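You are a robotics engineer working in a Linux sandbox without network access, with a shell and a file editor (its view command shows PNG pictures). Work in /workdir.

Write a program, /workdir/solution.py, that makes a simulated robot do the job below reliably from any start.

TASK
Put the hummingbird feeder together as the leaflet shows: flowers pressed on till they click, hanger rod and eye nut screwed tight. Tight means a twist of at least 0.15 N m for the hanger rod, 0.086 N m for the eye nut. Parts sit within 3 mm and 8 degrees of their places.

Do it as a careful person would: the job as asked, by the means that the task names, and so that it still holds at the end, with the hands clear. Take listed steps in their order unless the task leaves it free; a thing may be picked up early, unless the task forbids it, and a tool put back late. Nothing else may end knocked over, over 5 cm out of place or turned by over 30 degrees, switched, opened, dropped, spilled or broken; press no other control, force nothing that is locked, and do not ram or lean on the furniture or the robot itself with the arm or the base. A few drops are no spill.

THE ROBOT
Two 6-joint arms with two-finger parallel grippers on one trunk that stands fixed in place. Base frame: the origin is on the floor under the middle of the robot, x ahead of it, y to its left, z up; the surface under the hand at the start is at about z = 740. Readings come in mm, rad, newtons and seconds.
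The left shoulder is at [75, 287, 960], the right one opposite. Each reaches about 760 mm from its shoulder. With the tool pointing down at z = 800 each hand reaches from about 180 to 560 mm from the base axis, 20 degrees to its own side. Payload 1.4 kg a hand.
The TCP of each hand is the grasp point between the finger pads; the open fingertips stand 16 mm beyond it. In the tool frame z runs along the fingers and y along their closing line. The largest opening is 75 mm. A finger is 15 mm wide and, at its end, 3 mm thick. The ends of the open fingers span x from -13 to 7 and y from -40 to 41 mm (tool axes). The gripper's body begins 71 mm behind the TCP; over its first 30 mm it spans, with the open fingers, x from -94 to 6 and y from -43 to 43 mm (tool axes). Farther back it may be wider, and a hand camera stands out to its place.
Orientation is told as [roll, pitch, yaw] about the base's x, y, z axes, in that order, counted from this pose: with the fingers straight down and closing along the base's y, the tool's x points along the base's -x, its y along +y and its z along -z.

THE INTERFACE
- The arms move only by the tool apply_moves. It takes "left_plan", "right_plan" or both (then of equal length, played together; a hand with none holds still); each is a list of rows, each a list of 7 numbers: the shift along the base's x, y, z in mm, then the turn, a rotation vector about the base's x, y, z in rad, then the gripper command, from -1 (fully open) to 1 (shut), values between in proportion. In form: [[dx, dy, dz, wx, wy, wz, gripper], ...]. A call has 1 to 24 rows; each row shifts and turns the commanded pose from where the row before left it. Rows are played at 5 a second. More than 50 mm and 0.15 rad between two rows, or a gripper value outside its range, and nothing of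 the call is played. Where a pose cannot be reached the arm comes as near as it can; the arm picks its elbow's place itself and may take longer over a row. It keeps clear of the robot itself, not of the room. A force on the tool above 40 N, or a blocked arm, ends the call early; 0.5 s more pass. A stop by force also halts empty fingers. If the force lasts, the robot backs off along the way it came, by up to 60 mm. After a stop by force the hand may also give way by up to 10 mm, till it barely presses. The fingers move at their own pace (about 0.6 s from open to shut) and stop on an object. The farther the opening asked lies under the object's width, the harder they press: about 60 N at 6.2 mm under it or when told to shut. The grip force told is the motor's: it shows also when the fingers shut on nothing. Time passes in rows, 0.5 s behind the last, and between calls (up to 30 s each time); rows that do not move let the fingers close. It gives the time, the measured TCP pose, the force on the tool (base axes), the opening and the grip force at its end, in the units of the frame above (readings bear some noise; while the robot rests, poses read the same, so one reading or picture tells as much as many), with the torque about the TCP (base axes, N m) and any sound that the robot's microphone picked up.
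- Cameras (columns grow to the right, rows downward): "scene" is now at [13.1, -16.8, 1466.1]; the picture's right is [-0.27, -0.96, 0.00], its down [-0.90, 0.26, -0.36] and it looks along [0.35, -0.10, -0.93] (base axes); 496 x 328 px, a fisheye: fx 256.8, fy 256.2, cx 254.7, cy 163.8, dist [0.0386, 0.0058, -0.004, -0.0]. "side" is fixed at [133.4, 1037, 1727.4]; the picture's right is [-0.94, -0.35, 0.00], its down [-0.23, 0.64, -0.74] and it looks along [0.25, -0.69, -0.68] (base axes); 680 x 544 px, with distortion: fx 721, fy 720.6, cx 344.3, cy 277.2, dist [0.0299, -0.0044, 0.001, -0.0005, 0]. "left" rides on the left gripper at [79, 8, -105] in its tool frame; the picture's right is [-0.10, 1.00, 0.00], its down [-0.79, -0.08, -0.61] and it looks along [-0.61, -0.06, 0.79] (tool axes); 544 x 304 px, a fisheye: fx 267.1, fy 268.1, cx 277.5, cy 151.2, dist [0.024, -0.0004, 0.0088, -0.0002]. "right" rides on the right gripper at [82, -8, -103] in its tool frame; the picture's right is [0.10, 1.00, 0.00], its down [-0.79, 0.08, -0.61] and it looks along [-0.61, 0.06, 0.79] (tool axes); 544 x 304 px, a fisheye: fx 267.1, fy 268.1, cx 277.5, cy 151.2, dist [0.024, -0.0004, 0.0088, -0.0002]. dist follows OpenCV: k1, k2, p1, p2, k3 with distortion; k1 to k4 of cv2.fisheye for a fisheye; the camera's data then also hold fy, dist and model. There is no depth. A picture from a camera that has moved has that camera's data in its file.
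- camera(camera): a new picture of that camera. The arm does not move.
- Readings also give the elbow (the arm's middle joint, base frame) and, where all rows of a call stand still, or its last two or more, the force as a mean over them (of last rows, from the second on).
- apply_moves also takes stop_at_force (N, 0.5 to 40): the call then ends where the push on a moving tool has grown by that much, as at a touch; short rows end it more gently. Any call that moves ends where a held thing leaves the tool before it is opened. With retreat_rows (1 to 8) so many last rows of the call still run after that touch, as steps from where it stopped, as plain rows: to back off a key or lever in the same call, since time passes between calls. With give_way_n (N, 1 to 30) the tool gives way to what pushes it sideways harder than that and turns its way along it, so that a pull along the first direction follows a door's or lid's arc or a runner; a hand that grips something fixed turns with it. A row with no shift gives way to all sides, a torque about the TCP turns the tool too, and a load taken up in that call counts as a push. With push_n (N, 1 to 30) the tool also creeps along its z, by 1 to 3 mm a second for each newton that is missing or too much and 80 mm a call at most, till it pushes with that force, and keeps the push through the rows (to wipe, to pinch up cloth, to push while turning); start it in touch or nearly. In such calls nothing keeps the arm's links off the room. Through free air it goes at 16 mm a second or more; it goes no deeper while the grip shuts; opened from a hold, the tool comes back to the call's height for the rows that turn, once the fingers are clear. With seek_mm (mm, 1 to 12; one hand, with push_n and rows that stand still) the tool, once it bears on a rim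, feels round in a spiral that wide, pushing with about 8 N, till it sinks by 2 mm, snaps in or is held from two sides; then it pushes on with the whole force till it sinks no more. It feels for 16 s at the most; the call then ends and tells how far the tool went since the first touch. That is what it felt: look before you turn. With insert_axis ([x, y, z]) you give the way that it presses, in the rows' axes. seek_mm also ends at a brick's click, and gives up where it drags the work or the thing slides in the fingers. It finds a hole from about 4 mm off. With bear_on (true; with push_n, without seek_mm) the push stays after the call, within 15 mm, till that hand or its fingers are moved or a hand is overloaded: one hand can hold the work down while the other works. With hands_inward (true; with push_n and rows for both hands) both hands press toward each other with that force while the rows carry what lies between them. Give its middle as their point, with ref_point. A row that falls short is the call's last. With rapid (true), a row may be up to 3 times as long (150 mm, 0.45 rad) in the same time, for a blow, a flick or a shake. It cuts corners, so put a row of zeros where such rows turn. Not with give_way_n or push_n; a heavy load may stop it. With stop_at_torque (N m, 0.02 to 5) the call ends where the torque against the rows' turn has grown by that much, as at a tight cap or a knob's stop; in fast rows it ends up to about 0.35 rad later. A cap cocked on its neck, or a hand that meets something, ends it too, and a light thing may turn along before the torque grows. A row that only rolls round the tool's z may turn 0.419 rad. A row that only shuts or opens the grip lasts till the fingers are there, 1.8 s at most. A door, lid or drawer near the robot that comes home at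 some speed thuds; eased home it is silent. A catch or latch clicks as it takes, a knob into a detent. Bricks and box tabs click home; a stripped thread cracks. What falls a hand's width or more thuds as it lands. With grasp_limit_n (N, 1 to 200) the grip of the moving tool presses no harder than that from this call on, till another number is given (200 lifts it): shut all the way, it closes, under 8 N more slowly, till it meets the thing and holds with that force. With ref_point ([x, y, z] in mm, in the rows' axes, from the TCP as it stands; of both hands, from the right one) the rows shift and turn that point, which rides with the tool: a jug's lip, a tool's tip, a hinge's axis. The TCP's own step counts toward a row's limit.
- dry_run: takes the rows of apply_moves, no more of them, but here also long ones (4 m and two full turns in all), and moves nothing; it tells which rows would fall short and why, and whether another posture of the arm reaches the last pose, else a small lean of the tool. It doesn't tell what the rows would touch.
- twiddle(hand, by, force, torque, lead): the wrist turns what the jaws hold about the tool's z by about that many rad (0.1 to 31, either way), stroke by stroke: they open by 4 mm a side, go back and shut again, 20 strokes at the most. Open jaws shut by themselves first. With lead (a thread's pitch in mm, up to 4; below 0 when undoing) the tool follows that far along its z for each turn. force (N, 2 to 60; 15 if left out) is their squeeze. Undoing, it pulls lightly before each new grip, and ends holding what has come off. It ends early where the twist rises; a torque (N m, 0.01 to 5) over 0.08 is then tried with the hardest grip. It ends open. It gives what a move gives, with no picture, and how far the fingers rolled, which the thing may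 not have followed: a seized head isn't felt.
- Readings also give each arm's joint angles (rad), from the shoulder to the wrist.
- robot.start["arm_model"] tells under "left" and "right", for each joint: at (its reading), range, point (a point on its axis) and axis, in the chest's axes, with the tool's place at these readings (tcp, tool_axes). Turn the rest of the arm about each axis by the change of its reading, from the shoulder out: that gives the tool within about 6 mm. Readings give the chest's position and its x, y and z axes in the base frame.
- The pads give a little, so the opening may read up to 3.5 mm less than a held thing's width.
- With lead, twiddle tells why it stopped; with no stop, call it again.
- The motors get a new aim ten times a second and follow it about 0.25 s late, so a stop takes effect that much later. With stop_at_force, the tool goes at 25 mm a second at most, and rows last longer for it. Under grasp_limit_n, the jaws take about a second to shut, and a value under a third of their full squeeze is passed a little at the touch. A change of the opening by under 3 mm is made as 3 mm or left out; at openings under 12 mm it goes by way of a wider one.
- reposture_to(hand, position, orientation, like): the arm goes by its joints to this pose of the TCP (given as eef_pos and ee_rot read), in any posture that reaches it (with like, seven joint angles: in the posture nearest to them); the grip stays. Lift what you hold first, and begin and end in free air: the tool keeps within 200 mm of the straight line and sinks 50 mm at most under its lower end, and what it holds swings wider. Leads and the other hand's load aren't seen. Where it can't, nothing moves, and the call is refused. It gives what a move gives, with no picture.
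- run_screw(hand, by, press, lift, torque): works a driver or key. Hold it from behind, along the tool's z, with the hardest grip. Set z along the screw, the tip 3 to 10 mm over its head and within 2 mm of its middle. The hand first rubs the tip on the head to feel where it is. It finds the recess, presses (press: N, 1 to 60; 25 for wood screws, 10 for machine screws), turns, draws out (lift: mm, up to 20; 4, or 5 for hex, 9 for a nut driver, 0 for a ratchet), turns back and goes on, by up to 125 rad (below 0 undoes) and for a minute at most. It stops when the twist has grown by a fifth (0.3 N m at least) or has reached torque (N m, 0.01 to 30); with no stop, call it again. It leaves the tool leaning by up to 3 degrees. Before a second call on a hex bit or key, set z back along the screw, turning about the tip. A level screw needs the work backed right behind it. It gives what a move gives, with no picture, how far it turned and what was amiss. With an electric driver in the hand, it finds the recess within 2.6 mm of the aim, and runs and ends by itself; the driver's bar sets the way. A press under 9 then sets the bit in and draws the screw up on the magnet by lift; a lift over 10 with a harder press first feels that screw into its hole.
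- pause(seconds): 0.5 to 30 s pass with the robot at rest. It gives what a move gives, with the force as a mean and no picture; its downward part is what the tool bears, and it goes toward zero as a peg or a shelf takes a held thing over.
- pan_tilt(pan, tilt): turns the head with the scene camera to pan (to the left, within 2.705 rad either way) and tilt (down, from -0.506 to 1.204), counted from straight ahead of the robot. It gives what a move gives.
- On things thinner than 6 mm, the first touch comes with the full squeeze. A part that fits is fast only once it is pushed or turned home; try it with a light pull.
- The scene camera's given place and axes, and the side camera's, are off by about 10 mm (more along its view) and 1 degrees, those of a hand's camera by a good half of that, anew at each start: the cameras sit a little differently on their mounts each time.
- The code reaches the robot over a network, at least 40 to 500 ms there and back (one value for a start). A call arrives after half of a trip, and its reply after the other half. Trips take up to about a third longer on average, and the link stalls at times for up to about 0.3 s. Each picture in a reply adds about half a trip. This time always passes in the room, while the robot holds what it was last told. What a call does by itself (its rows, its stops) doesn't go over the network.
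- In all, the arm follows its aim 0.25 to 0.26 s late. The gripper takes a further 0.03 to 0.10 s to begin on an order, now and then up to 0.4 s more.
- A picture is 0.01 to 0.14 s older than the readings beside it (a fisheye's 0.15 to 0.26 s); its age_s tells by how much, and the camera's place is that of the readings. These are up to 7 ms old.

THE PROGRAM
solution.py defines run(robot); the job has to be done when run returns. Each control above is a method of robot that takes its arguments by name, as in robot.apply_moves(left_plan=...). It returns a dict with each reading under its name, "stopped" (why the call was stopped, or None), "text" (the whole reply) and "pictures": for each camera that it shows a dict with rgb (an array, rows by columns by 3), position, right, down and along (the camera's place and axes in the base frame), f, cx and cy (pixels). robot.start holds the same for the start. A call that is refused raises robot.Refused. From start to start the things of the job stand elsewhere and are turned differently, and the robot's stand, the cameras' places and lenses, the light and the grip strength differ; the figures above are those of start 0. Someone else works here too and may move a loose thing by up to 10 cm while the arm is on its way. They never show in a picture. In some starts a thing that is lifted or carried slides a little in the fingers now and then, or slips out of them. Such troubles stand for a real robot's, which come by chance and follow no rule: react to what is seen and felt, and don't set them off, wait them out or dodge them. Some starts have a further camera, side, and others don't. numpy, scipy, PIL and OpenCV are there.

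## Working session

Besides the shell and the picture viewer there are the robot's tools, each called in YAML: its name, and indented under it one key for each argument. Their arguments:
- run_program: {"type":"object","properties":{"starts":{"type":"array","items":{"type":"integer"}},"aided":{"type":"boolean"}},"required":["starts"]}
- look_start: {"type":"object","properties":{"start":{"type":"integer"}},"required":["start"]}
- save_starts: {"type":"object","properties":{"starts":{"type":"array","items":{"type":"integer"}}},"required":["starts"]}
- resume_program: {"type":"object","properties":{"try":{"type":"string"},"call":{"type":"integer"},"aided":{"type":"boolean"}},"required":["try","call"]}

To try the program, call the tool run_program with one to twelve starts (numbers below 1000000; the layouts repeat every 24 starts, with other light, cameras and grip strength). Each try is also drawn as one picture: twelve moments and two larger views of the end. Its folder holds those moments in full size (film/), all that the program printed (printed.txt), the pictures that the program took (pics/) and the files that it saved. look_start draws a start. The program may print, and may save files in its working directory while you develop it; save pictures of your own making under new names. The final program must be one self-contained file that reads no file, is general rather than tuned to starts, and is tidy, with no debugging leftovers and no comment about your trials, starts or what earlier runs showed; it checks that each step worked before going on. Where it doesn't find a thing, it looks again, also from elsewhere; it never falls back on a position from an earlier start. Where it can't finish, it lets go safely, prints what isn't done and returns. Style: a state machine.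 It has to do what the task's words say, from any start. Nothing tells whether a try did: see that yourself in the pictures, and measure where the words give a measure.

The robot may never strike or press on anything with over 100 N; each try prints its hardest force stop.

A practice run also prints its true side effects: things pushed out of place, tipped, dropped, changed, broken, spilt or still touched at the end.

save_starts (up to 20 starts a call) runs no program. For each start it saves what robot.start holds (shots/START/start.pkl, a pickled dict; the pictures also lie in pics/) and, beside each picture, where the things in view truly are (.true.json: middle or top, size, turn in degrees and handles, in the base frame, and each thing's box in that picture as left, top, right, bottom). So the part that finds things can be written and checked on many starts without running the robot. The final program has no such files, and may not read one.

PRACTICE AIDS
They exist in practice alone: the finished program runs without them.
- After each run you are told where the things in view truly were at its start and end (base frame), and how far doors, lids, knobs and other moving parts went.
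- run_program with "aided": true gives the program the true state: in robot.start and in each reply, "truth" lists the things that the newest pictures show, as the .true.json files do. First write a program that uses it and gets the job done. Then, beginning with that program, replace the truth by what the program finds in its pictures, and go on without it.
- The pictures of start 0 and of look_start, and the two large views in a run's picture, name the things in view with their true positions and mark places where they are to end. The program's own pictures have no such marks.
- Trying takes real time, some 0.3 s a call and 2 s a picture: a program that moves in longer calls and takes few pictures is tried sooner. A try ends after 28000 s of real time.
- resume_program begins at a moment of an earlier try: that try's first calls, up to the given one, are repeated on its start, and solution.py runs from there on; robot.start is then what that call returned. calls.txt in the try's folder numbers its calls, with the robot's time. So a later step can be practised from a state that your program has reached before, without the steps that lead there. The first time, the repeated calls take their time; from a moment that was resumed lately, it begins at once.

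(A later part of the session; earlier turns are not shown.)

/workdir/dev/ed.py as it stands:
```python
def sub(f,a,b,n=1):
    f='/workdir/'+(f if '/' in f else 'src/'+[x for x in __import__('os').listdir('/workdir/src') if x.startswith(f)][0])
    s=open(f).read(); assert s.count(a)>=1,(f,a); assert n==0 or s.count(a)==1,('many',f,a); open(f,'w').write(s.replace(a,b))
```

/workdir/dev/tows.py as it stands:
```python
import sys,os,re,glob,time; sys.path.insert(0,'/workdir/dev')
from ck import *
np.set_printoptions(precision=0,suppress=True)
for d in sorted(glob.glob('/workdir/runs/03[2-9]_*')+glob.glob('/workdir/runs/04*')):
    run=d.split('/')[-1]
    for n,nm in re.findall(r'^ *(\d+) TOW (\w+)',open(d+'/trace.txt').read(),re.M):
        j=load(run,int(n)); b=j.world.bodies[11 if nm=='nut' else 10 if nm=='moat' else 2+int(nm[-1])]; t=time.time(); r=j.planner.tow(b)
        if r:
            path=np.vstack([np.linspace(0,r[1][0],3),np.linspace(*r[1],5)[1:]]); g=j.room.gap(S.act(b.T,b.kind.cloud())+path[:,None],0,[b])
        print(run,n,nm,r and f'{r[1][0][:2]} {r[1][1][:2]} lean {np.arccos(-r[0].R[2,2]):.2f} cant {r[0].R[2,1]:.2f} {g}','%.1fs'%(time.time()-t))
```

```bash
cd /workdir && cat src/p9*.py
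```

```text
# ---------------------------------------------------------------- the job

PARKED = (-1.15, 250, 1000)
SURVEY = ((-0.35, 250, 950, 0, 0, -0.5), (0.15, 380, 930, 0.15, 0.3, 0.4), (0.75, 280, 950, 0, -0.2, -0.3),
          (0.65, 420, 900, 0, 0.1, 0.5))
SWEEP = [(swing, radius, 940, tilt) for radius, tilt in ((260, 0), (430, 0.15))
         for swing in (0.9, 0.3, -0.3, -0.9, -1.5)[::1 if tilt else -1]]
HEAD_VIEWS = ((0.4, 1.0), (-0.4, 1.0), (1.1, 1.1), (-1.1, 1.1))
SEARCH = [(None, way) for way in HEAD_VIEWS] + [(side, where) for side in reversed(SIDES) for where in SWEEP]
SQUEEZE, HARDEST = 40, 200
MISSES = np.mgrid[-5:5.01:0.25, -5:5.01:0.25].reshape(2, -1).T
TRIES_PER_STEP = 32
DETOUR, RISKY = 1.5, 1.2
STRAY = 100  # how far a missing part may be from where it was last seen


class Thread:
    """A thread of a length in rad, with the twists that have been read while screwing it.

    The twist to be read when it is tight allows for the wrist's friction. It is had only if the hand pushes down
    hard enough, since nothing but the table holds the dish.
    """

    def __init__(self, length, twist, push):
        self.length, self.twist, self.tight_push = length, twist, push
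        self.turned, self.strokes, self.twists = 0.0, 0, []

    def seated(self):
        return max(self.twists[-3:], default=0) > 0.16

    def tight(self):
        return sum(twist >= self.twist for twist in self.twists[-6:]) >= 2

    def push(self):
        slipping = sum(0.16 < twist < self.twist for twist in self.twists[-12:])
        return min(self.tight_push + 1.5 * slipping, 28) if self.seated() else 10


class Step:
    """One step of the leaflet.

    The part goes on the part of an earlier step. Above that part's origin it meets its pin at the entry height, if it
    is no farther off than the capture, sinks to the loose height, and is pressed or screwed down to the seat height.
    """

    def __init__(self, body, on=None, heights=(0, 0, 0), capture=1.1, guides=(), offset=(0, 0), thread=None):
        self.body, self.support, self.level = body, on and on.body, on.level + on.seat if on else TABLE_Z
        self.entry, self.loose, self.seat = heights
        self.capture, self.guides, self.offset, self.thread = capture, guides, np.array([*offset[:2], 0.0]), thread
        self.clear = 14 + (self.entry if body.kind is FLOWER or not on else on.body.kind.height)
        self.pushes = (10, 16, 22, 28) if body.kind is FLOWER else (3,)
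        self.done = False
        self.tries = 0

    def place(self, height):
        return act(self.support.T, self.offset) + height * UP


def leaflet(bodies):
    dish, ring, cover, *flowers, rod, guard, moat, nut = bodies
    base = Step(dish)
    lid = Step(cover, base, (73, 35.8, 35.8), guides=(dish, ring))
    hanger = Step(rod, base, (73, 67.5, 59.8), guides=(cover,), thread=Thread(37, 0.28, 19))
    pegs = circle(PEG_CIRCLE, 5)
    return [base, Step(ring, base, (35.6, 23.7, 23.7), 2.2, (dish,)), lid,
            *(Step(flower, lid, (14.6, 9.5, 8), 0.9, (cover,), peg) for flower, peg in zip(flowers, pegs)),
            hanger, Step(guard, hanger, (90, 36.8, 36.8), guides=(rod, cover)),
            Step(moat, hanger, (105, 70.8, 70.8), guides=(guard, rod)),
            Step(nut, hanger, (105, 100, 94), guides=(guard, moat, rod), thread=Thread(37, 0.21, 12))]


class Job:
    """The state machine: each state does its work and returns the next state."""

    def __init__(self, robot):
        self.rig = Rig(robot)
        self.world, self.sight, self.arms = self.rig.world, self.rig.sight, self.rig.arms
        self.steps = leaflet(self.world.bodies)
        self.step, self.dish = self.steps[0], self.steps[0].body
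        self.room = self.planner = self.arm = self.body = self.grasp = None
        self.rest = self.spot = self.up = self.draws = None
        self.astray = False
        self.search = iter(SEARCH)

    def run(self):
        state = self.survey
        while state:
            try:
                state = state()
            except (Trouble, self.rig.robot.Refused) as trouble:
                print(f"Trouble: {trouble}.")
                self.step.tries += 1
                if self.step.tries < TRIES_PER_STEP + 6:
                    state = self.recover
                else:
                    state = self.let_go if self.world.held() else None
        left = [step.body.kind.name for step in self.steps if not step.done]
        print("Not done: " + ", ".join(left) + "." if left else "The feeder is put together.")

    # ------------------------------------------------------------ states

    def survey(self):
        """Finds the parts from the head, then lets each hand's camera calibrate its arm on them."""
        for side, arm in self.arms.items():
            arm.reposture(stance(side, *PARKED))
        views = [self.look_from_head(*way) for way in HEAD_VIEWS[:2]]
        self.room = Room(self.world, views)
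        for side in reversed(SIDES):
            arm, located = self.use(side), 0
            for where in SURVEY:
                self.go(stance(side, *where))
                for span in (19, FULL_OPENING) * (located < 2):
                    arm.set_fingers(span)
                    located += self.sight.locate_camera(self.rig.picture(side, masked=False), arm.opening)
                self.look()
        self.room = Room(self.world, views)
        self.planner = Planner(self.world, self.room)
        return self.choose

    def choose(self):
        """Decides what comes next."""
        step = next((step for step in self.steps if not step.done), None)
        if step is None or step.tries > TRIES_PER_STEP:
            return self.finish
        self.step, self.body, self.grasp, self.spot = step, step.body, None, None
        step.tries += 1
        if self.astray:
            return self.find_feeder
        if step.body is self.dish:
            return self.find if self.dish.lost else self.make_room
        if step.body.fitted:
            return self.regrip
        if step.body.kind is FLOWER:
            self.take_nearest_flower()
        if self.body.lost:
            return self.find
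        return self.prepare([None, 0] if self.body.rest == 0 else [next_rest(self.body), self.body.rest])

    def make_room(self):
        """Clears a place that both hands can work at and stands the dish there."""
        planner = self.planner
        if planner.site is None or planner.aversion(np.r_[planner.site, TABLE_Z]) > 1 and not self.dish.fitted:
            planner.choose_site(self.dish)
        for body in self.world.bodies[1:]:
            if body.T is not None and not body.fitted and planner.spare(body, planner.site) < STRAY * body.lost:
                self.body = body
                return self.find if body.lost else self.prepare([body.rest])
        if norm(self.dish.T[:2, 3] - planner.site) > 15:
            self.spot = planner.site
            return self.prepare([0])
        self.dish.fitted = self.step.done = True
        return self.choose

    def find(self):
        """Goes on with the search for a lost part: from the head, then with each hand's camera from all round.

        If that is in vain, it may have been taken for another part that has only been seen from afar.
        """
        for side, where in self.search:
            if self.use(side):
                self.arm.span = FULL_OPENING
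                self.go(stance(side, *where))
                self.look(any_rest=True)
            else:
                self.look_from_head(*where, any_rest=True)
            if not self.body.lost:
                return self.choose
        self.search = iter(SEARCH)
        for other in self.world.known():
            if not other.sure:
                self.look_closely(other, any_rest=True)
            if not self.body.lost:
                return self.choose
        self.sight.disproved.clear()
        self.body.socketed = self.body.kind is ROD and not self.body.socketed
        raise Trouble(f"the {self.body.kind.name} is nowhere to be seen")

    def find_feeder(self):
        """Looks from the head for what has been built so far; room has to be made round it anew."""
        self.use(None)
        for way in HEAD_VIEWS:
            view = self.look_from_head(*way)
            for body in reversed(self.world.known()):
                if body.fitted and body.kind.radius > 60 and self.sight.follow_feeder(view, body, 40):
                    self.astray = self.steps[0].done = False
                    self.dish.fitted = len(self.world.built()) > 1
                    self.planner.site = self.dish.T[:2, 3].copy() if self.dish.fitted else None
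                    return self.choose
        raise Trouble("the feeder is nowhere to be seen")

    def inspect(self):
        """Takes a near look at a part that has only been seen from afar."""
        self.look_closely(self.body)
        return self.choose

    def tow(self):
        """Draws a part that is too far off for a grasp toward the arm, with the shut fingertips bearing on it."""
        body, grasp, arm = self.body, self.grasp, self.use(self.grasp.side)
        arm.span = grasp.opening
        self.go_to(grasp.hover(body.T))
        self.sighted(body)
        self.approach(body)
        arm.glide(grasp.tool(body.T), pace=0.12, free=False)
        self.look(body)
        arm.settle(grasp.tool(body.T), grasp.hold.in_tool, np.diag([1.5, 1.5, 2, 0.03, 0.03, 0.05]), tries=3)
        arm.dip(grasp.hold.in_tool, 14)
        start = arm.tool()
        for draw in self.draws:
            if not arm.haul(shifted(start, draw), 0.1, 6, press=3):
                break
        drawn = (arm.tool() - start)[:3, 3] * [1, 1, 0]
        self.world.place(body, shifted(body.T, drawn), 9 * RESTING + FIRM + 0.1 * SPIN)
        body.sure = False
        self.raise_by(40)
        return self.inspect

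    def pick(self):
        """Grasps a part that lies on the table and lifts it."""
        body, arm, lay = self.body, self.use(self.grasp.side), self.body.rest
        for _ in range(4):
            arm.span = self.grasp.opening
            self.go_to(self.grasp.hover(body.T))
            self.sighted(body)
            grasp = self.planner.grasp(body, [arm.side], self.rest, like=self.grasp)
            if grasp is None or body.rest != lay:
                return self.choose
            self.grasp = grasp
            off = difference(grasp.hover(body.T), arm.tool())
            if norm(off[:3]) < 14 and norm(off[3:]) < 0.12 and arm.span == grasp.opening:
                break
        else:
            raise Trouble(f"the {body.kind.name} is not where it seems")
        self.approach(body)
        hold = grasp.hold
        short = -5 * arm.dip_way(hold.in_tool)[0] * hold.low
        arm.glide(shifted(grasp.tool(body.T), short + way_out(grasp.R)), pace=0.12, free=False)
        self.look(body)
        arm.settle(shifted(grasp.tool(body.T), short), hold.in_tool, np.diag([1, 1, 0.8, 0.02, 0.02, 0.04]), tries=4)
        if hold.low:
            arm.dip(hold.in_tool, 11)
        lift = 52 if body.socketed else 28
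        self.close_on(body)
        self.up = arm.tool()[2, :3]
        self.raise_by(lift)
        self.sighted(body)
        return self.fit if self.rest is None else self.set_down

    def set_down(self):
        """Sets the held part down where, and so that, it can be taken better."""
        body, arm, world = self.body, self.arm, self.world
        stays_on_side = body.kind.on_side(body.rest) and self.rest == body.rest

        def up():
            return self.up if stays_on_side else rest_up(body.kind, self.rest, body.T[:3, :3])

        def goal(height):
            resting = self.planner.resting(body, up())
            return pose(rot_z(rotvec(R @ resting[:3, :3].T)[2]), [*spot, height]) @ resting

        fitters = self.fitters()
        taker = arm.side if arm.side in fitters else fitters[0]
        spot, R = self.planner.berth(body, up(), self.rest, self.grasp.opening, taker, self.spot)
        self.go_to(goal(24))
        self.look(body)
        arm.glide(goal(4))
        arm.settle(goal(4), body.T[:3, 3], np.diag([4, 4, 2, 0.02, 0.02, 0.1]), tries=2)
        if arm.tool()[2, 3] > goal(12)[2, 3]:
            self.planner.shunned.append([*spot, TABLE_Z])
            raise Trouble(f"something is in the way of the {body.kind.name}")
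        arm.glide(goal(-2.5), pace=0.06, free=False)
        self.release()
        tilt, height = body.kind.rests[self.rest]
        R = body.T[:3, :3]
        level = math.cos(tilt) * UP + math.sin(tilt) * unit(R[:, 2] * [1, 1, 0])
        world.place(body, pose(turn_onto(R[:, 2], level) @ R, [*body.T[:2, 3], TABLE_Z + height]),
                    3 * RESTING + FIRM + 0.05 * SPIN)
        body.rest, body.sure = self.rest, self.rest == 0
        self.withdraw(body)
        return self.choose

    def fit(self):
        """Brings the held part over its pin and lowers it there, feeling round for the pin if it misses."""
        step, body, arm = self.step, self.body, self.arm
        R = self.planner.fitting_turn(step, arm.side, body.T, [step.place(step.clear), step.place(step.seat)],
                                      self.grasp.opening, [body])
        if R is None:
            raise Trouble(f"the {body.kind.name} can't be fitted as it is held")
        aside = R[:2, 1] * (body.kind.radius + 25) * (body.kind in (COVER, GUARD))
        aside *= np.sign(aside @ (arm.tool()[:2, 3] - step.place(0)[:2]))
        self.rig.clicked = False
        for spread in (0.9, 1.8):
            self.go_to(self.upright(R, step.clear, aside))
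            step.support.turn_known = False
            self.sighted(body, *step.guides)
            arm.glide(self.upright(R, step.clear))
            if self.feel_for_pin(R, spread):
                if step.thread:
                    step.thread.turned = 0.0
                return self.screw if step.thread else self.press if body.kind is FLOWER else self.leave
            arm.glide(self.upright(R, step.clear), pace=0.12, free=False)
        raise Trouble(f"the {body.kind.name} does not go on")

    def press(self):
        """Presses the held part down: gently, or if it is a flower ever harder till it clicks."""
        arm, q = self.arm, self.arm.q
        way = unit(self.dish.T[:3, 3] - 300 * UP - self.step.place(0))
        for force in self.step.pushes:
            if not self.rig.clicked:
                arm.push(q, force * way)
        arm.push(arm.q, np.zeros(3))
        if self.body.kind is FLOWER and not self.rig.clicked:
            self.body.fitted = False
            raise Trouble("the flower does not click")
        return self.leave

    def screw(self):
        """Makes one stroke with the held rod or nut, in short strides once it is on its seat."""
        step, arm, thread = self.step, self.arm, self.step.thread
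        start = self.upright(arm.tool()[:3, :3], self.over_support()[2])
        room = min(PI if self.body.kind is NUT else 3.6, SIDES[arm.side] * arm.q[5] + 1.9)
        axis, angle = step.place(0), 0.0
        while angle < room - 0.05 and not thread.tight():
            stride = min(0.12 if thread.seated() else room / 4, room - angle)
            arm.swivel(start, axis, -angle, -angle - stride, force=-thread.push() * UP)
            angle += stride
            thread.twists.append(arm.twist())
        thread.turned += angle
        thread.strokes += 1
        arm.push(arm.q, np.zeros(3))
        self.world.blur(self.world.doubt(self.world.built(), (6 if thread.seated() else 0.7) * RESTING))
        self.release(wide=True)
        self.tie(np.interp(thread.turned, [0, thread.length], [step.loose, step.seat]), 2)
        if thread.strokes > thread.length and not thread.tight():
            raise Trouble(f"the {self.body.kind.name} does not get tight")
        return self.leave if thread.tight() else self.regrip

    def regrip(self):
        """Takes hold anew of a part that is on its pin but not yet fast."""
        step, body, hold, sides = self.step, self.body, HOLDS[self.body.kind][0], self.fitters()
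        arm = self.arm if self.arm and self.arm.side in sides else self.use(sides[0])
        opening = self.wide_opening()
        headings = AROUND if hold.closing is None else azimuth(body.T[:3, :3] @ hold.closing) + np.array([-PI, PI]) / 2
        R = self.planner.fitting_turn(step, arm.side, pose(DOWN, hold.in_tool), [act(body.T, hold.point)], opening,
                                      self.world.built(), headings)
        if R is None:
            raise Trouble(f"no hand can get at the {body.kind.name}")
        self.grasp = grasp = Grasp(arm.side, body.kind, hold, R, body.T, opening)
        if norm(grasp.tool(body.T)[:3, 3] - arm.tool()[:3, 3]) < 15:
            arm.refresh()
            back = wrap(azimuth(R[:, 0]) - azimuth(arm.tool()[:, 0]) - PI + 0.5) + PI - 0.5
            arm.swivel(grasp.tool(body.T), body.T[:3, 3], -back, 0)
        else:
            arm.span = opening
            self.go_to(grasp.hover(body.T))
            self.sighted(body, *step.guides)
            self.approach(body, *step.guides)
            arm.glide(grasp.tool(body.T), pace=0.15, free=False)
        self.look(body, *step.guides)
        arm.settle(grasp.tool(body.T), hold.in_tool, np.diag([1, 1, 2, 0.02, 0.02, 0.06]), tries=3)
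        self.close_on(body)
        return self.screw if step.thread else self.press

    def leave(self):
        """Lets go of a part that is home and checks that it sits at its height."""
        step, body = self.step, self.body
        if body.hand:
            self.release()
        self.withdraw(body, *step.guides)
        if self.over_support()[2] > step.seat + 3.5:
            raise Trouble(f"the {body.kind.name} sits too high")
        self.tie(step.seat, 0.3)
        step.done = True
        self.planner.failed, self.planner.shunned = [], []
        if body.kind is FLOWER:
            step.support.take_on(body, step.offset + step.seat * UP)
        if all(other.done for other in self.steps if other.body.kind is FLOWER):
            for other in self.world.built():
                other.turn_matters, other.turn_known, other.extras = False, False, []
        return self.choose

    def recover(self):
        """Brings the hand back to an empty, raised state after any trouble."""
        step, arm, body = self.step, self.arm, self.world.held()
        if self.planner is None:
            return self.survey
        if arm is None:
            return self.choose
        if self.grasp:
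            self.planner.failed.append(self.grasp)
        if step.thread:
            step.thread.twists.clear()
        arm.push(arm.q, np.zeros(3))
        if body and arm.opening < self.grasp.hold.width - 4.5:
            self.release()
            body.lost, body.sure = not body.fitted, body.fitted
        elif body and not body.fitted:
            self.raise_by(max(10, 0 if self.rest is not None else step.clear - self.over_support()[2]))
            self.rest, self.spot = body.rest, None
            return self.set_down
        elif body:
            self.release(wide=True)
        elif self.grasp and arm.span < self.grasp.opening:
            if arm.opening < 1:
                self.body.lost, self.body.sure, self.body.fitted = self.body.fitted, False, False
            arm.set_fingers(self.grasp.opening)
        if arm.tool()[2, 3] < TABLE_Z + 230:
            self.raise_by(45)
        self.look(any_rest=True)
        return self.choose

    def let_go(self):
        """Lowers a part that can be brought nowhere till it bears on something, and leaves it there."""
        arm, body = self.arm, self.world.held()
        self.world.detach(body)
        count = min(24, int((act(body.T, body.kind.cloud())[:, 2].min() - TABLE_Z) / 15) + 2)
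        self.rig.call("apply_moves", **{arm.side + "_plan": [[0, 0, -15, 0, 0, 0, 1]] * count}, stop_at_force=10)
        arm.sync(arm.q, exact=False)
        arm.set_fingers(self.grasp.opening)
        self.raise_by(90)
        return self.finish

    def finish(self):
        """Takes the hands clear."""
        self.use(None)

    # ------------------------------------------------------------ helpers

    def prepare(self, rests):
        """Plans a grasp for fitting the part (None) or for setting it down in a rest; later ones mean more handling."""
        least = np.inf
        for detour, rest in enumerate(rests):
            grasp = self.planner.grasp(self.body, self.fitters() if rest is None else SIDES, rest)
            if grasp and grasp.risk + self.step.tries * DETOUR * detour < least:
                self.grasp, self.rest, least = grasp, rest, grasp.risk
        tow = self.planner.tow(self.body) if least > RISKY and self.body.sure else None
        if tow:
            self.grasp, self.draws = tow
            return self.tow
        if self.grasp and (self.body.sure or self.grasp.R[2, 2] < -0.85):
            return self.pick
        if not self.body.sure:
            return self.inspect
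        self.body.sure = False
        raise Trouble(f"no hand can get at the {self.body.kind.name}")

    def fitters(self):
        """The arms that have room to work at the place of the part in hand, or else the one that has the most."""
        step = next(step for step in self.steps if step.body is self.body)
        hold, site, room = HOLDS[step.body.kind][0], self.dish.T[:2, 3] if self.dish.fitted else self.planner.site, {}
        height = step.level + (step.entry if step.thread else step.clear) + hold.point[2] + hold.in_tool[2]
        for side in SIDES:
            out = unit(site - arm_base(side)[:2])
            R = turns(rot_z, [azimuth(out)] if step.thread else AROUND) @ DOWN
            room[side] = slack(self.planner.joints(side, stacked(R, [*(site + out * norm(step.offset)), height]))).max()
        return [side for side in SIDES if room[side] > min(0.1, max(room.values()) - 0.04)]

    def take_nearest_flower(self):
        """The flowers are alike, so the handiest one is taken for the next peg."""
        waiting = [step for step in self.steps if step.body.kind is FLOWER and not step.body.fitted]
        site = self.dish.T[:2, 3]
        nearest = min(waiting, key=lambda step: np.inf if step.body.lost else norm(step.body.T[:2, 3] - site))
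        self.step.body, nearest.body = nearest.body, self.step.body
        self.body = self.step.body

    def over_support(self):
        return self.world.pose(self.body)[:3, 3] - self.step.place(0)

    def upright(self, R, height, offset=(0, 0)):
        """The tool's pose, turned about like R, that holds the part upright at this height over its place."""
        held = self.body.T
        R = turn_onto(R @ held[:3, 2], UP) @ R
        return pose(R, self.step.place(height) + [*offset, 0] - R @ held[:3, 3])

    def approach(self, body, *guides):
        """Brings the open hand near its hold in stages, looking after each and making good a miss before going on."""
        arm, grasp, out = self.arm, self.grasp, way_out(self.grasp.R)
        arm.glide(grasp.hover(body.T))
        for _ in range(5):
            off = arm.tool()[:3, 3] - grasp.tool(body.T)[:3, 3]
            aligned = norm(off - (off @ out) * out) < 4.5
            if aligned and off @ out < 30:
                break
            arm.glide(shifted(grasp.tool(body.T), max(22, off @ out - 38 * aligned) * out))
            self.sighted(body, *guides)

    def feel_for_pin(self, R, spread):
        """Taps the held part down where its pin most likely is, given the misses so far; returns whether it went on."""
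        step, distances = self.step, np.linalg.norm(MISSES, axis=1)
        belief = np.exp(-0.5 * (distances / spread) ** 2) + 0.03 * np.exp(-0.5 * (distances / 2.5) ** 2)
        catches = 0.9 / (1 + np.exp((np.linalg.norm(MISSES[:, None] - MISSES, axis=-1) - step.capture) / 0.2))
        for attempt in range(8):
            self.arm.glide(self.upright(R, step.entry + 5.5), pace=0.11, free=attempt == 0)
            self.look(self.body, *step.guides)
            if self.tap(R, MISSES[np.argmax(catches @ belief)]):
                return True
            belief *= 1 - catches[np.argmin(np.linalg.norm(MISSES - self.over_support()[:2], axis=1))]
            self.look(self.body, *step.guides)
        return False

    def tap(self, R, offset):
        """Lowers the held part at this offset from its pin, easing it where it catches; returns whether it went on."""
        step, arm, origin = self.step, self.arm, self.body.T[:3, 3]
        way = arm.dip_way(origin)[0]
        tolerance = np.diag([0.35 * step.capture] * 2 + [1, 0.015, 0.015, 0.15])
        tolerance[:3, 2] = 1.6 * way
        arm.settle(shifted(self.upright(R, step.entry, offset), -3.8 * way), origin, tolerance, tries=8)
        arm.dip(origin, self.over_support()[2] - step.entry + 7)
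        if self.over_support()[2] > step.entry - 2.2:
            return False
        for aside in (self.over_support(), *circle(2, 4)):
            arm.glide(self.upright(R, step.loose - 2, aside[:2]), pace=0.1, force=-2 * UP)
            height = self.over_support()[2]
            self.body.fitted = height < step.loose + max(2.8, 0.3 * (step.entry - step.loose))
            if self.body.fitted or height > step.entry - 12:
                break
            arm.glide(self.upright(R, height + 5), pace=0.1, free=False)
        return self.body.fitted

    def tie(self, height, doubt):
        """Takes in that the fitted part stands upright on its pin at this height."""
        world, step = self.world, self.step
        play = (0.1, 0.002) if step.thread else (1.2 if step.body.kind is RING else 0.15, 0.01)
        world.blur(world.doubt([step.body], [1, 1, 8, 0.05, 0.05, 0], act(step.body.T, self.grasp.hold.point)))
        T, H = world.relative(world.body_frame(step.support), world.body_frame(step.body))
        error = np.r_[step.offset + height * UP - T[:3, 3], np.cross(T[:3, 2], UP)[:2]]
        world.require(H[:5], error, np.array([play[0], play[0], doubt, play[1], play[1]]))

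    def close_on(self, body):
        """Shuts the fingers, which draw the part to their middle."""
        world, arm, hold = self.world, self.arm, self.grasp.hold
        arm.set_fingers(0, HARDEST if body.fitted and self.step.thread else SQUEEZE)
        if not hold.width - 4.5 < arm.opening < min(self.grasp.opening - 6, hold.width + 8):
            raise Trouble(f"the fingers have not closed on the {body.kind.name}")
        world.attach(body, arm.side)
        self.search = iter(SEARCH)
        point = act(body.T, hold.point)
        if not body.fitted:
            world.blur(world.doubt([body], [0.4, 2, 0.3, 0.02, 0.1 if hold.low else 0.015, 0.06], point))
        world.require(world.rows(body.slot, lever(point - body.T[:3, 3]))[1:2], -point[1:2],
                      1.0 if body.fitted else 0.5 if body.kind in (FLOWER, NUT) else 0.15)

    def wide_opening(self):
        """An opening in which the fingers can turn round the part."""
        return 11 + (32.4 if self.body.kind is NUT else HOLDS[self.body.kind][0].width + 3)

    def release(self, wide=False):
        body = self.world.held()
        self.world.detach(body)
        self.arm.set_fingers(self.wide_opening() if wide else self.grasp.opening)

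    def withdraw(self, body, *others):
        """Draws the open hand off a part and looks at it."""
        self.arm.glide(self.grasp.hover(body.T, self.arm.tool()), pace=0.18)
        self.world.blur(self.world.doubt([body], [0.5, 0.5, 1, 0.01, 0.01, 0]) * body.fitted)
        self.look(body, *others)

    def use(self, side):
        """Parks the other arm and returns this one."""
        if self.arm is not None and self.arm.side != side:
            self.go(stance(self.arm.side, *PARKED))
        self.arm = self.arms.get(side)
        return self.arm

    def go(self, q):
        arm, load = self.arm, self.world.held()
        if load is None:
            arm.refresh()
        path = self.room.route(arm.side, np.clip(q, Q_LOW, Q_HIGH), max(arm.opening, arm.span), load)
        arm.follow(path, pace=0.5 if load else 0.8)

    def go_to(self, tool):
        self.go(self.arm.chain.reach(tool))

    def raise_by(self, height):
        self.arm.haul(shifted(self.arm.tool(), height * UP), 0.15, 9)

    def look(self, *first, any_rest=False):
        return self.study(self.rig.picture(self.arm.side), first, any_rest)

    def look_closely(self, body, any_rest=False):
        arm = self.use(nearer_side(body))
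        tool, arm.span = self.planner.viewpoint(arm.side, body), FULL_OPENING
        if tool is not None:
            self.go_to(tool)
            self.look(body, any_rest=any_rest)
        if not body.sure:
            self.sight.give_up(body)
            self.planner.shunned.append((arm.tool() @ arm.chain.mount())[:3, 3])

    def look_from_head(self, pan, tilt, any_rest=False):
        self.rig.call("pan_tilt", pan=pan, tilt=tilt)
        view = self.rig.picture("scene")
        self.study(view, (), any_rest)
        return view

    def study(self, view, first, any_rest):
        seen = self.sight.track(view, first)
        return seen + self.sight.search(view, [body for body in self.world.bodies if body.lost], any_rest)

    def sighted(self, body, *guides):
        """Takes a picture that has to show one at least of the guides, and the part unless it is merely hidden."""
        seen = self.look(body, *guides)
        if guides and not any(guide in seen for guide in guides):
            self.astray = True
            raise Trouble("the feeder is not to be seen where it should be")
        if body not in seen and (body.hand or body.lost or not body.sure):
            raise Trouble(f"the {body.kind.name} is not to be seen where it should be")


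def run(robot):
    Job(robot).run()
```

```bash
cd /workdir && cat src/p7*.py src/p6*.py
```

```text
# ---------------------------------------------------------------- moving the arms

TRAIL = np.array([5, 22, 17, 11, 11, 11]) * 1e-3      # how far friction lets each joint trail its command
SCATTER = np.array([1.5, 3, 4, 3, 1.8, 2]) * 1e-3
STIFFNESS = np.array([80, 80, 80, 10, 10, 10]) * 1e3  # N mm / rad
SUBSETS = [np.flatnonzero(bits) for bits in itertools.product((0, 1), repeat=6)][1:]
FULL_OPENING = 75.0
STALE_ROWS = 180


def effort(side, q, force):
    """The joint commands, beyond q, with which the TCP pushes with this force."""
    return 0 if force is None else forward(side, q)[1][:3].T @ force / STIFFNESS


class Arm:
    """Commands one soft arm so that its joints, rather than its commands, end where they are wanted."""

    def __init__(self, rig, side):
        self.rig, self.side, self.chain = rig, side, rig.world.chains[side]
        self.trail = np.array([-TRAIL, TRAIL])
        self.way = np.zeros(6)
        self.span = FULL_OPENING
        self.sync(self.q, exact=False)

    @property
    def q(self):
        return self.chain.q

    @property
    def opening(self):
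        return self.rig.reading[self.side + "_gripper_width"]

    def tool(self):
        return self.chain.tool()

    def sync(self, aim, exact):
        self.aim, self.command = aim.copy(), forward(self.side, aim)[0]
        self.rows = 0 if exact else STALE_ROWS

    def refresh(self):
        """The robot's own command creeps off the one that is kept here, so it is set anew from time to time."""
        if self.rows >= STALE_ROWS:
            self.reposture(np.clip(self.aim, Q_LOW + 0.01, Q_HIGH - 0.01))

    def reposture(self, q):
        """Goes to these joint angles by the robot's own means, after which the command is known exactly."""
        T = forward(self.side, q)[0]
        R = T[:3, :3] @ DOWN
        angles = [math.atan2(R[2, 1], R[2, 2]), -math.asin(R[2, 0]), azimuth(R[:, 0])]
        reply = self.rig.call("reposture_to", hand=self.side, position=T[:3, 3].tolist(), orientation=angles,
                              like=np.insert(q, 2, 0).tolist())
        self.sync(self.q if reply["stopped"] else q, exact=not reply["stopped"])

    def strides(self, a, b):
        """The fewest rows, as a fraction, in which the tool gets from one set of joint angles to another."""
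        step = forward(self.side, (a + b) / 2)[1] @ (b - a)
        return max(norm(step[:3]) / 46, norm(step[3:]) / 0.14, abs(b - a).max() / 0.16)

    def play(self, aims, **options):
        """Plays joint commands as rows. The robot rounds rows, so they are rounded here and the rest is carried on."""
        rows = []
        for aim in np.clip(aims, Q_LOW + 0.005, Q_HIGH - 0.005):
            for part in np.linspace(self.aim, aim, int(self.strides(self.aim, aim)) + 2)[1:]:
                step = difference(forward(self.side, part)[0], self.command)
                step = np.r_[step[:3].round(1), step[3:].round(3)]
                self.command, self.aim = nudged(self.command, step), part
                rows.append([*step.tolist(), round(1 - 2 * self.span / FULL_OPENING, 3)])
        self.rows += len(rows)
        for first in range(0, len(rows), 24):
            reply = self.rig.call("apply_moves", **{self.side + "_plan": rows[first:first + 24]}, **options)
            if reply["stopped"] or "out of reach" in reply["text"]:
                self.sync(self.q, exact=False)
                self.refresh()
                raise Trouble(reply["stopped"] or f"the {self.side} arm has fallen short")

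    def set_fingers(self, span, squeeze=None):
        self.span = float(np.clip(span, 0, FULL_OPENING))
        self.play([self.aim] * 4, **({"grasp_limit_n": squeeze} if squeeze else {}))

    def allowance(self, way):
        return self.trail.mean(0) + way * (self.trail[1] - self.trail[0]) / 2

    def learn(self, before, way):
        """Learns the friction from the joints that have just moved in free air."""
        for j in np.flatnonzero((abs(way) > 0.99) & ((self.q - before) * way > 0.002)):
            end = int(way[j] > 0)
            miss = self.aim[j] - self.q[j] - self.trail[end, j]
            miss = np.clip(miss, -0.012, 0.012) * (abs(miss) < 0.03)
            self.trail[end, j] += 0.6 * miss
            self.trail[1 - end, j] += 0.3 * miss
        half = np.clip((self.trail[1] - self.trail[0]) / 2, 0.6 * TRAIL, 1.6 * TRAIL)
        self.trail = np.clip(self.trail.mean(0), -0.03, 0.03) + np.outer([-1, 1], half)

    def follow(self, goals, pace=0.7, force=None, free=True):
        """Goes through these joint angles, easing in and out, and pushes with the given force on top."""
        points = np.array([self.q, *goals])
        marks = np.cumsum([0] + [self.strides(a, b) + 1e-6 for a, b in zip(points, points[1:])])
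        calls = int(marks[-1] / pace / 18) + 1
        speeds = np.minimum(1, (np.arange(int(marks[-1] / calls / pace) + 4) + 1) / 3)
        speeds *= np.minimum(1, np.arange(len(speeds), 0, -1) ** 1.3 / 6)
        for call in range(calls):
            before = last = self.q
            aims = []
            for mark in (call + np.cumsum(speeds) / speeds.sum()) * marks[-1] / calls:
                goal = np.array([np.interp(mark, marks, column) for column in points.T])
                self.way = np.clip(self.way + (goal - last) / 0.002, -1, 1)
                aims.append(goal + self.allowance(self.way) + effort(self.side, goal, force))
                last = goal
            self.play(aims + aims[-1:])
            if free and force is None:
                self.learn(before, self.way)

    def push(self, q, force):
        """Changes the push at these joint angles smoothly to this force."""
        end = q + effort(self.side, q, force)
        self.play([*np.linspace(self.aim, end, 5)[1:], end])

    def trace(self, tools, pace, **options):
        self.follow([self.chain.reach(T) for T in tools], pace, **options)

    def glide(self, T, pace=0.25, **options):
        """Moves the tool along a straight line."""
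        start = self.tool()
        step = difference(T, start)
        count = int(max(norm(step[:3]) / 12, norm(step[3:]) / 0.08)) + 1
        self.trace([nudged(start, step * (k + 1) / count) for k in range(count)], pace, **options)

    def haul(self, T, pace, short, press=0):
        """Glides to a pose, pulling harder where friction and load hold it back; returns whether it got that near."""
        way = unit((T - self.tool())[:3, 3])
        for pull in (0, 1.5, 3, 5):
            self.glide(T, pace, force=pull * way - press * UP)
            if (T - self.tool())[:3, 3] @ way < short:
                return True
        return False

    def swivel(self, T, axis, start, end, **options):
        """Takes the tool through the poses that T has when turned about an upright axis from one angle to another."""
        angles = np.linspace(start, end, int(abs(end - start) / 0.1) + 2)[1:]
        self.trace([pose(rot_z(angle), axis) @ shifted(T, -axis) for angle in angles], 0.85, **options)

    def twist(self):
        """The torque against a clockwise turn, the wrist's own friction included."""
        return self.rig.reading[self.side + "_moment"][2]

    def trim(self, error, point, tolerance):
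        """Takes out a small error in the pose of a point on the tool, with as few joints as will do it."""
        J = np.linalg.solve(tolerance, lever(point - self.tool()[:3, 3]) @ forward(self.side, self.q)[1])
        error, best = np.linalg.solve(tolerance, error), None
        for joints in SUBSETS:
            A = J[:, joints]
            turn = np.linalg.solve(A.T @ A + 20 * np.eye(len(joints)), A.T @ error)
            cost = norm(error - A @ turn) ** 2 + norm(A * SCATTER[joints]) ** 2
            if best is None or cost < best[0]:
                best = cost, joints, turn
        _, joints, turn = best
        change = np.zeros(6)
        change[joints] = turn
        if abs(change).max() > 0.03:
            self.follow([self.q + change], pace=0.08)
        else:
            self.jog(change)

    def jog(self, change):
        """Turns joints by a hair, with a kick to break them loose."""
        before, self.way = self.q, np.sign(change)
        aim = before + change + self.allowance(self.way)
        self.play([aim + self.way * np.clip(0.006 - abs(change) / 2, 0, 1), aim, aim])
        self.learn(before, self.way)
        stuck = (self.q - before) * self.way < 0.0008
        self.trail += 0.0015 * np.array([np.minimum(self.way, 0), np.maximum(self.way, 0)]) * stuck

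    def settle(self, goal, point, tolerance, tries=6):
        """Trims the tool's pose till a point on it, given in the tool's frame, is as near its goal as asked."""
        for allowed in [1] * tries + [2] * 4:
            at = self.tool() @ pose(t=point)
            error = difference(goal @ pose(t=point), at)
            if abs(np.linalg.solve(tolerance, error)).max() < allowed:
                break
            self.trim(error, at[:3, 3], tolerance)

    def dip_way(self, point):
        """How a point on the tool moves, for each mm that it sinks, when only the shoulder turns."""
        T, J = forward(self.side, self.q + self.chain.offsets(self.q))
        way = lever(T[:3, :3] @ point)[:3] @ J[:, 1]
        return way / -way[2], -1 / way[2]

    def dip(self, point, depth):
        """Lowers the hand by about this depth, or till it bears on something.

        Only the shoulder turns, so that friction keeps the other joints just where they are.
        """
        self.way, turn = np.array([0, 1.0, 0, 0, 0, 0]), self.dip_way(point)[1]
        aim, goal = self.q + self.allowance(self.way), self.q[1] + depth * turn
        for further in (depth, 3, 3, 3):
            start, aim = aim, aim + self.way * further * turn
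            self.play([*np.linspace(start, aim, int(further / 1.5) + 2), aim])
            if goal - self.q[1] < 3.8 * turn or self.rig.reading[self.side + "_force"][2] > 2.5:
                break


class Rig:
    """The robot, with all that it has learnt from its readings and pictures."""

    def __init__(self, robot):
        self.robot, self.reading = robot, robot.start
        self.clicked = False
        self.world = World(robot.start)
        self.sight = Sight(self.world)
        self.arms = {side: Arm(self, side) for side in SIDES}

    def call(self, control, **arguments):
        self.reading = getattr(self.robot, control)(**arguments)
        self.clicked |= bool(re.search("heard:.*(snap|click)", self.reading["text"]))
        for side in SIDES:
            self.world.follow(side, joints_read(side, self.reading))
        return self.reading

    def picture(self, name, masked=True):
        picture = self.robot.camera(camera=name)["pictures"][name]
        return self.sight.view(name, picture, self.arms[name].opening if masked and name in SIDES else None)


# ---------------------------------------------------------------- what stands in the way

LEAFLET_SLOPE = 1.1
STAND = Box([-100, -435, 0], [172, 435, 862])
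ROOMY = 12.0


def hand_spheres(side, opening):
    """Spheres (x, y, z, radius) that cover the hand, in the tool's frame."""
    spheres = []
    for z in (16.4, 12, 7, 1, -6, -14, -24, -34, -45, -58):
        back = np.interp(-z, [-16.6, -3.6, 71], [-3.9, -15.3, -83.4])
        thickness = np.interp(-z, [-16, 11.6, 43], [2.8, 7.2, 19.3])
        across = np.linspace(back, 7.3, int((7.3 - back) / (8 - z / 5)) + 2)
        spheres += [[x, sign * (opening / 2 + y), z, 0] for x in across for y in (0, thickness) for sign in (-1, 1)]
    spheres += [[x, y, -86, 15] for x in np.linspace(-79, -9, 5) for y in np.linspace(-28, 28, 4)]
    spheres += [[x, y, z, 3] for x in (-94, -44, 6) for y in (-43, 0, 43) for z in (-71, -101)]
    beside = 8 * SIDES[side]
    return np.array(spheres + [[-44, 0, -125, 45], [-44, 0, -170, 45], [10, 0, -120, 25], [45, 0, -125, 20],
                               [84, beside, -132, 22], [79, beside, -105, 8]], float)


def forearm_points(side, q):
    """Points along the forearm and wrist for a stack of joint angles."""
    pitch = q[:, 1] + q[:, 2] - PI / 2
    elbow = 20 + 41j + 264j * np.exp(-1j * q[:, 1])
    wrist = elbow + (245 + 60j) * np.exp(-1j * pitch)
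    points = np.c_[np.linspace(elbow, wrist, 6, axis=1), wrist - 40j * np.exp(-1j * (pitch + q[:, 3] - PI / 2))]
    swing = -SIDES[side] * q[:, :1]
    return arm_base(side) + np.stack([points.real * np.cos(swing), points.real * np.sin(swing), points.imag], -1)


class Room:
    """The table, the leaflet and the rod's block as the head has seen them, and the clearance from all things."""

    def __init__(self, world, views):
        self.world = world
        cameras = [world.camera_frame(view)[0] for view in views]

        def merged(image, height=0):
            total, count = (sum(table_map(view, camera, pick(view), height) for view, camera in zip(views, cameras))
                            for pick in (image, lambda view: 1 - view.blind))
            return total / np.maximum(count, 1e-3)

        table = merged(lambda view: view.colour[TABLE])
        self.inset = self.find_table(table)
        self.leaflet = self.find_leaflet(merged(lambda view: view.colour[WHITE]) - table)
        world.block = self.find_block(merged(lambda view: view.colour[WOOD], 7))

    @staticmethod
    def find_table(table):
        """A map of how far each place lies inside the table's edge."""
        patches = cv2.morphologyEx(np.uint8(table > 0.5), cv2.MORPH_OPEN, np.uint8(band(0, 20)))
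        contour = max(cv2.findContours(patches, cv2.RETR_EXTERNAL, cv2.CHAIN_APPROX_SIMPLE)[0], key=cv2.contourArea)
        top = cv2.fillConvexPoly(np.zeros_like(patches), cv2.convexHull(contour), 1)
        return GRID * cv2.distanceTransform(top, cv2.DIST_L2, 3)

    @staticmethod
    def find_leaflet(paper):
        """The pose of the middle of the leaflet's lower edge, with x pointing behind it."""
        best = -np.inf, None
        for turn in np.arange(-1.2, 1.21, 0.03):
            depth, along = np.moveaxis(offsets(270) @ rot_z(turn)[:2, :2], -1, 0)
            patches = ((abs(depth - 18) < 16) & (abs(along) < 208), (abs(depth + 18) < 16) & (abs(along) < 208),
                       (abs(depth - 12) < 12) & (abs(abs(along) - 240) < 22))
            mask = sum(weight * patch / patch.sum() for weight, patch in zip((1, -0.6, -0.4), patches))
            match = cv2.filter2D(np.float32(paper), -1, np.float32(mask), borderType=cv2.BORDER_CONSTANT)
            match *= np.linalg.norm(PLANE, axis=-1) > 450
            if match.max() > best[0]:
                best = match.max(), pose(rot_z(turn), [*PLANE.reshape(-1, 2)[match.argmax()], TABLE_Z])
        return best[1]

    def find_block(self, wood):
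        """The pose of the block, with its origin under the hole in which the rod stands."""
        rod = next((body for body in self.world.known() if body.socketed), None)
        if rod is None:
            return None
        reach = PLANE - rod.T[:2, 3]
        weight = (wood > 0.5) & (abs(np.linalg.norm(reach, axis=-1) - 60) < 28)
        return pose(rot_z(azimuth(reach[weight].sum(0))), [*rod.T[:2, 3], TABLE_Z])

    def inside_table(self, spots):
        return sample(self.inset, (np.asarray(spots) - PLANE[0, 0])[..., ::-1] / GRID)

    def furniture_gap(self, points):
        """How far points lie outside the margins round the leaflet, the block and the robot's own stand."""
        x, y, z = np.moveaxis(act(inv(self.leaflet), points), -1, 0)
        face = z * math.cos(LEAFLET_SLOPE) - x * math.sin(LEAFLET_SLOPE)
        gap = np.minimum(np.max([face, abs(y) - 212, z - 270, x - 200], 0), STAND.distance(points)) - 8
        if self.world.block is not None:
            gap = np.minimum(gap, BLOCK.distance(act(inv(self.world.block), points)) - 1)
        return gap

    def gap(self, points, radii, ignore=()):
        """For each row of spheres, how far they stay outside the margins round the furniture and the parts."""
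        gaps = (self.furniture_gap(points) - radii).min(-1)
        for body in self.world.bodies:
            if (body.sure or not body.lost) and not body.hand and body not in ignore:
                local = act(inv(body.T), points)
                near = (np.linalg.norm(local - body.kind.middle, axis=-1) - radii).min(-1) < body.kind.span + 45
                margin = 2 if body.sure else 8
                gaps[near] = np.minimum(gaps[near], (body.kind.distance(local[near]) - radii).min(-1) - margin)
        return gaps

    def clearance(self, side, tools, opening, load=None, ignore=(), over_table=False):
        """The least gap of the hand, the arm and the load for each of a stack of tool poses."""
        spheres = hand_spheres(side, opening)
        if load is not None:
            spheres = np.vstack([spheres, np.pad(act(load.T, load.kind.cloud()), ((0, 0), (0, 1)))])
        points = spheres[:, :3] @ tools[:, :3, :3].transpose(0, 2, 1) + tools[:, None, :3, 3]
        links = forearm_points(side, np.nan_to_num(self.world.chains[side].joints(tools, exact=False)))
        points, radii = np.hstack([points, links]), np.r_[spheres[:, 3], np.full(links.shape[1], 45)]
        gaps = self.gap(points, radii, ignore)
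        return np.minimum(gaps, (points[..., 2] - radii).min(-1) - TABLE_Z) if over_table else gaps

    def route(self, side, goal, opening, load=None):
        """Joint angles by which the arm gets to the goal, keeping low where that is clear."""
        chain, best = self.world.chains[side], None
        for rise, radius in itertools.product((0, 800, 840, 880, 930, 980, 1040), (800, 480, 330)):
            ends = [self.raised(side, q, rise, radius) for q in (chain.q, goal)]
            path = np.array([chain.q, *ends, goal])
            legs = [np.linspace(a, b, int(abs(b - a).max() / 0.06) + 2)[1:] for a, b in zip(path, path[1:])]
            tools = np.array([chain.tool(q, exact=False) for q in np.vstack(legs)])
            gaps = self.clearance(side, tools, opening, load, over_table=True)
            steps = np.linalg.norm(np.diff(tools[:, :3, 3], axis=0, prepend=tools[:1, :3, 3]), axis=1) + 2
            crowding = steps @ np.maximum(2 * ROOMY - gaps, 0) ** 2 / 40
            cost = steps.sum() + crowding + 500 * max(0, min(3, gaps[0], gaps[-1]) - gaps.min())
            if best is None or cost < best[0]:
                best = cost, path[1:], gaps.min() - min(0, gaps[0], gaps[-1])
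            if crowding < 25 and cost == best[0]:
                break
        if best[2] < -3:
            raise Trouble(f"the {side} arm finds no clear way")
        return best[1]

    def raised(self, side, q, height, radius):
        """The joint angles with the tool lifted to at least this height and drawn in to at most this radius."""
        T = forward(side, q)[0]
        out = (T[:3, 3] - arm_base(side)) * [1, 1, 0]
        for further in range(0, 200, 25):
            inward = unit(out) * (max(0, norm(out) - radius) + further)
            lifted = inverse(side, shifted(T, UP * max(0, height - T[2, 3]) - inward))
            if slack(lifted) > -1e-3:
                return lifted
        return q
```

```bash
cd /workdir && python - <<'E'
import sys; sys.path.insert(0,'dev')
from ed import sub
sub('p8'," or gaps[-4:].min() < 0:",":")
E
timeout 550 python dev/tows.py; cat /tmp/d4.py; cat dev/ck.py
```

```text
032_start11 572 nut [ -4. -80.] [-84. -76.] lean 0.88 cant 0.72 [18. 14.  9. 18. 16. 14. 12.] 0.2s
032_start189 332 flow4 [-0.  0.] [-44.  -9.] lean 1.10 cant -0.50 [60. 60. 60. 62. 64. 65. 67.] 0.0s
032_start33 597 nut [  1. -40.] [-79. -42.] lean 0.90 cant 0.00 [-4. -1. -0. -1.  2.  2.  8.] 0.5s
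032_start88 666 nut [-0.  0.] [-76. -25.] lean 0.85 cant 0.22 [102. 102. 102.  86.  71.  60.  53.] 0.0s
032_start88 684 nut [-0.  0.] [-76. -25.] lean 0.60 cant 0.00 [59. 59. 59. 53. 52. 55. 60.] 0.0s
034_start273 608 nut [  0. -40.] [-80. -40.] lean 0.90 cant 0.00 [-4. -1. -2. -2. -2.  1.  9.] 0.8s
034_start273 628 nut [0. 0.] [-80.   3.] lean 0.60 cant 0.17 [-4. -4. -4.  8. 26. 44. 61.] 0.3s
034_start275 585 nut [ -5. -80.] [-84. -75.] lean 0.88 cant 0.72 [20. 15.  4. 21. 18. 16. 13.] 0.2s
034_start280 544 nut [-0.  0.] [-76. -24.] lean 0.85 cant 0.00 [100. 100. 100.  84.  70.  59.  53.] 0.0s
034_start280 565 nut [-0.  0.] [-76. -24.] lean 0.60 cant 0.00 [58. 58. 58. 53. 54. 58. 63.] 0.0s
034_start285 304 flow4 [-0.  0.] [-44. -10.] lean 1.07 cant 0.69 [60. 60. 60. 61. 63. 65. 67.] 0.0s
036_start16 767 nut [-0.  0.] [-76. -25.] lean 0.88 cant 0.00 [101. 101. 101.  84.  70.  58.  51.] 0.0s
036_start16 788 nut [-0.  0.] [-76. -25.] lean 0.60 cant 0.00 [57. 57. 57. 51. 51. 55. 59.] 0.0s
036_start21 376 flow3 [-0.  0.] [-44. -10.] lean 1.07 cant 0.69 [59. 59. 59. 61. 63. 64. 66.] 0.0s
037_start21 396 flow3 [-0.  0.] [-44.  -9.] lean 1.07 cant 0.69 [62. 62. 62. 64. 66. 67. 69.] 0.0s
038_start297 603 nut [  0. -40.] [-80. -41.] lean 0.90 cant 0.00 [-4. -0. -3. -3. -3.  2.  9.] 0.9s
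038_start297 623 nut [0. 0.] [-80.   3.] lean 0.60 cant 0.32 [-2. -2. -2. 14. 34. 53. 73.] 0.1s
038_start297 636 nut [0. 0.] [-80.   3.] lean 0.60 cant 0.32 [-2. -2. -2. 13. 33. 52. 72.] 0.0s
038_start299 580 nut [ -5. -80.] [-85. -75.] lean 0.88 cant 0.72 [17. 12.  5. 20. 17. 15. 12.] 0.2s
038_start299 603 nut [0. 0.] [-79.  15.] lean 0.65 cant 0.18 [ 9.  9.  9. 12. 24. 41. 57.] 0.0s
038_start304 608 nut [-0.  0.] [-76. -24.] lean 0.85 cant 0.00 [101. 101. 101.  84.  70.  60.  54.] 0.0s
038_start304 630 nut [-0.  0.] [-76. -24.] lean 0.60 cant 0.00 [57. 57. 57. 52. 52. 56. 60.] 0.0s
038_start309 292 flow4 [-0.  0.] [-44. -10.] lean 1.10 cant -0.50 [62. 62. 62. 64. 66. 68. 70.] 0.0s
039_start297 593 nut [  0. -40.] [-80. -41.] lean 0.88 cant -0.23 [-3. -1.  1.  1.  0.  3.  7.] 0.4s
039_start297 622 nut [0. 0.] [-80.   2.] lean 0.98 cant 0.77 [-4. -4. -4.  3. 22. 42. 61.] 0.5s
import sys; sys.path.insert(0,'/workdir/dev')
from ck import *
import cv2
T=[]
for run,n in (('039_start297',593),('038_start297',603),('038_start299',580)):
    j=load(run,n); b=j.world.bodies[11]; c=b.T[:2,3]
    g=np.stack(np.meshgrid(np.arange(100,-150,-.5),np.arange(150,-120,-.5),indexing='ij'),-1); P=np.dstack([g+c,np.full(g.shape[:2],748.)])
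    f=j.room.furniture_gap(P); im=np.full((*f.shape,3),255,np.uint8); im[f<0]=(150,150,200); im[f<-8]=(90,90,160)
    r=j.planner.tow(b)
    for d,col in zip((np.zeros(3),*r[1]),((0,160,200),(0,200,0),(200,100,0))):
        for z in (0,-5): im[b.kind.distance(S.act(S.inv(b.T),P-d+[0,0,z]))<0.5]=col
    T.append(im)
cv2.imwrite('/tmp/m.png',np.hstack(T))
import sys,pickle; sys.path.insert(0,'/workdir/dev'); import build
open('/tmp/sol.py','w').write(build.source()+open('/workdir/dev/trace.py').read()); sys.path.insert(0,'/tmp'); import sol as S
import numpy as np
class Fake:
    log=[0]; Refused=RuntimeError
def load(run,n):
    name,b=pickle.load(open(f'/workdir/runs/{run}/ck/{n}.pkl','rb')); j=S.Pk.loads(b); S.D['job']=j; j.rig.robot=Fake(); return j
_load=load
def load(run,n):
    j=_load(run,n)
    if hasattr(j.room,'block'): j.world.block=j.room.block@S.pose(S.rot_z(0.095),[-30,0,0])
    for b in j.world.bodies: b.__dict__.setdefault('extras',[]); b.__dict__.setdefault('tumbled',False)
    j.__dict__.setdefault('spot',None); j.__dict__.setdefault('search',iter(S.SEARCH)); j.planner and j.planner.__dict__.setdefault('shunned',[])
    return j
```

```bash
cd /workdir && python /tmp/d4.py && ls shots/9 shots/9/pics
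```

```text
shots/9:
pics
start.pkl

shots/9/pics:
000_left.json
000_left.png
000_left.true.json
000_right.json
000_right.png
000_right.true.json
000_scene.json
000_scene.png
000_scene.true.json
000_side.json
000_side.png
000_side.true.json
```

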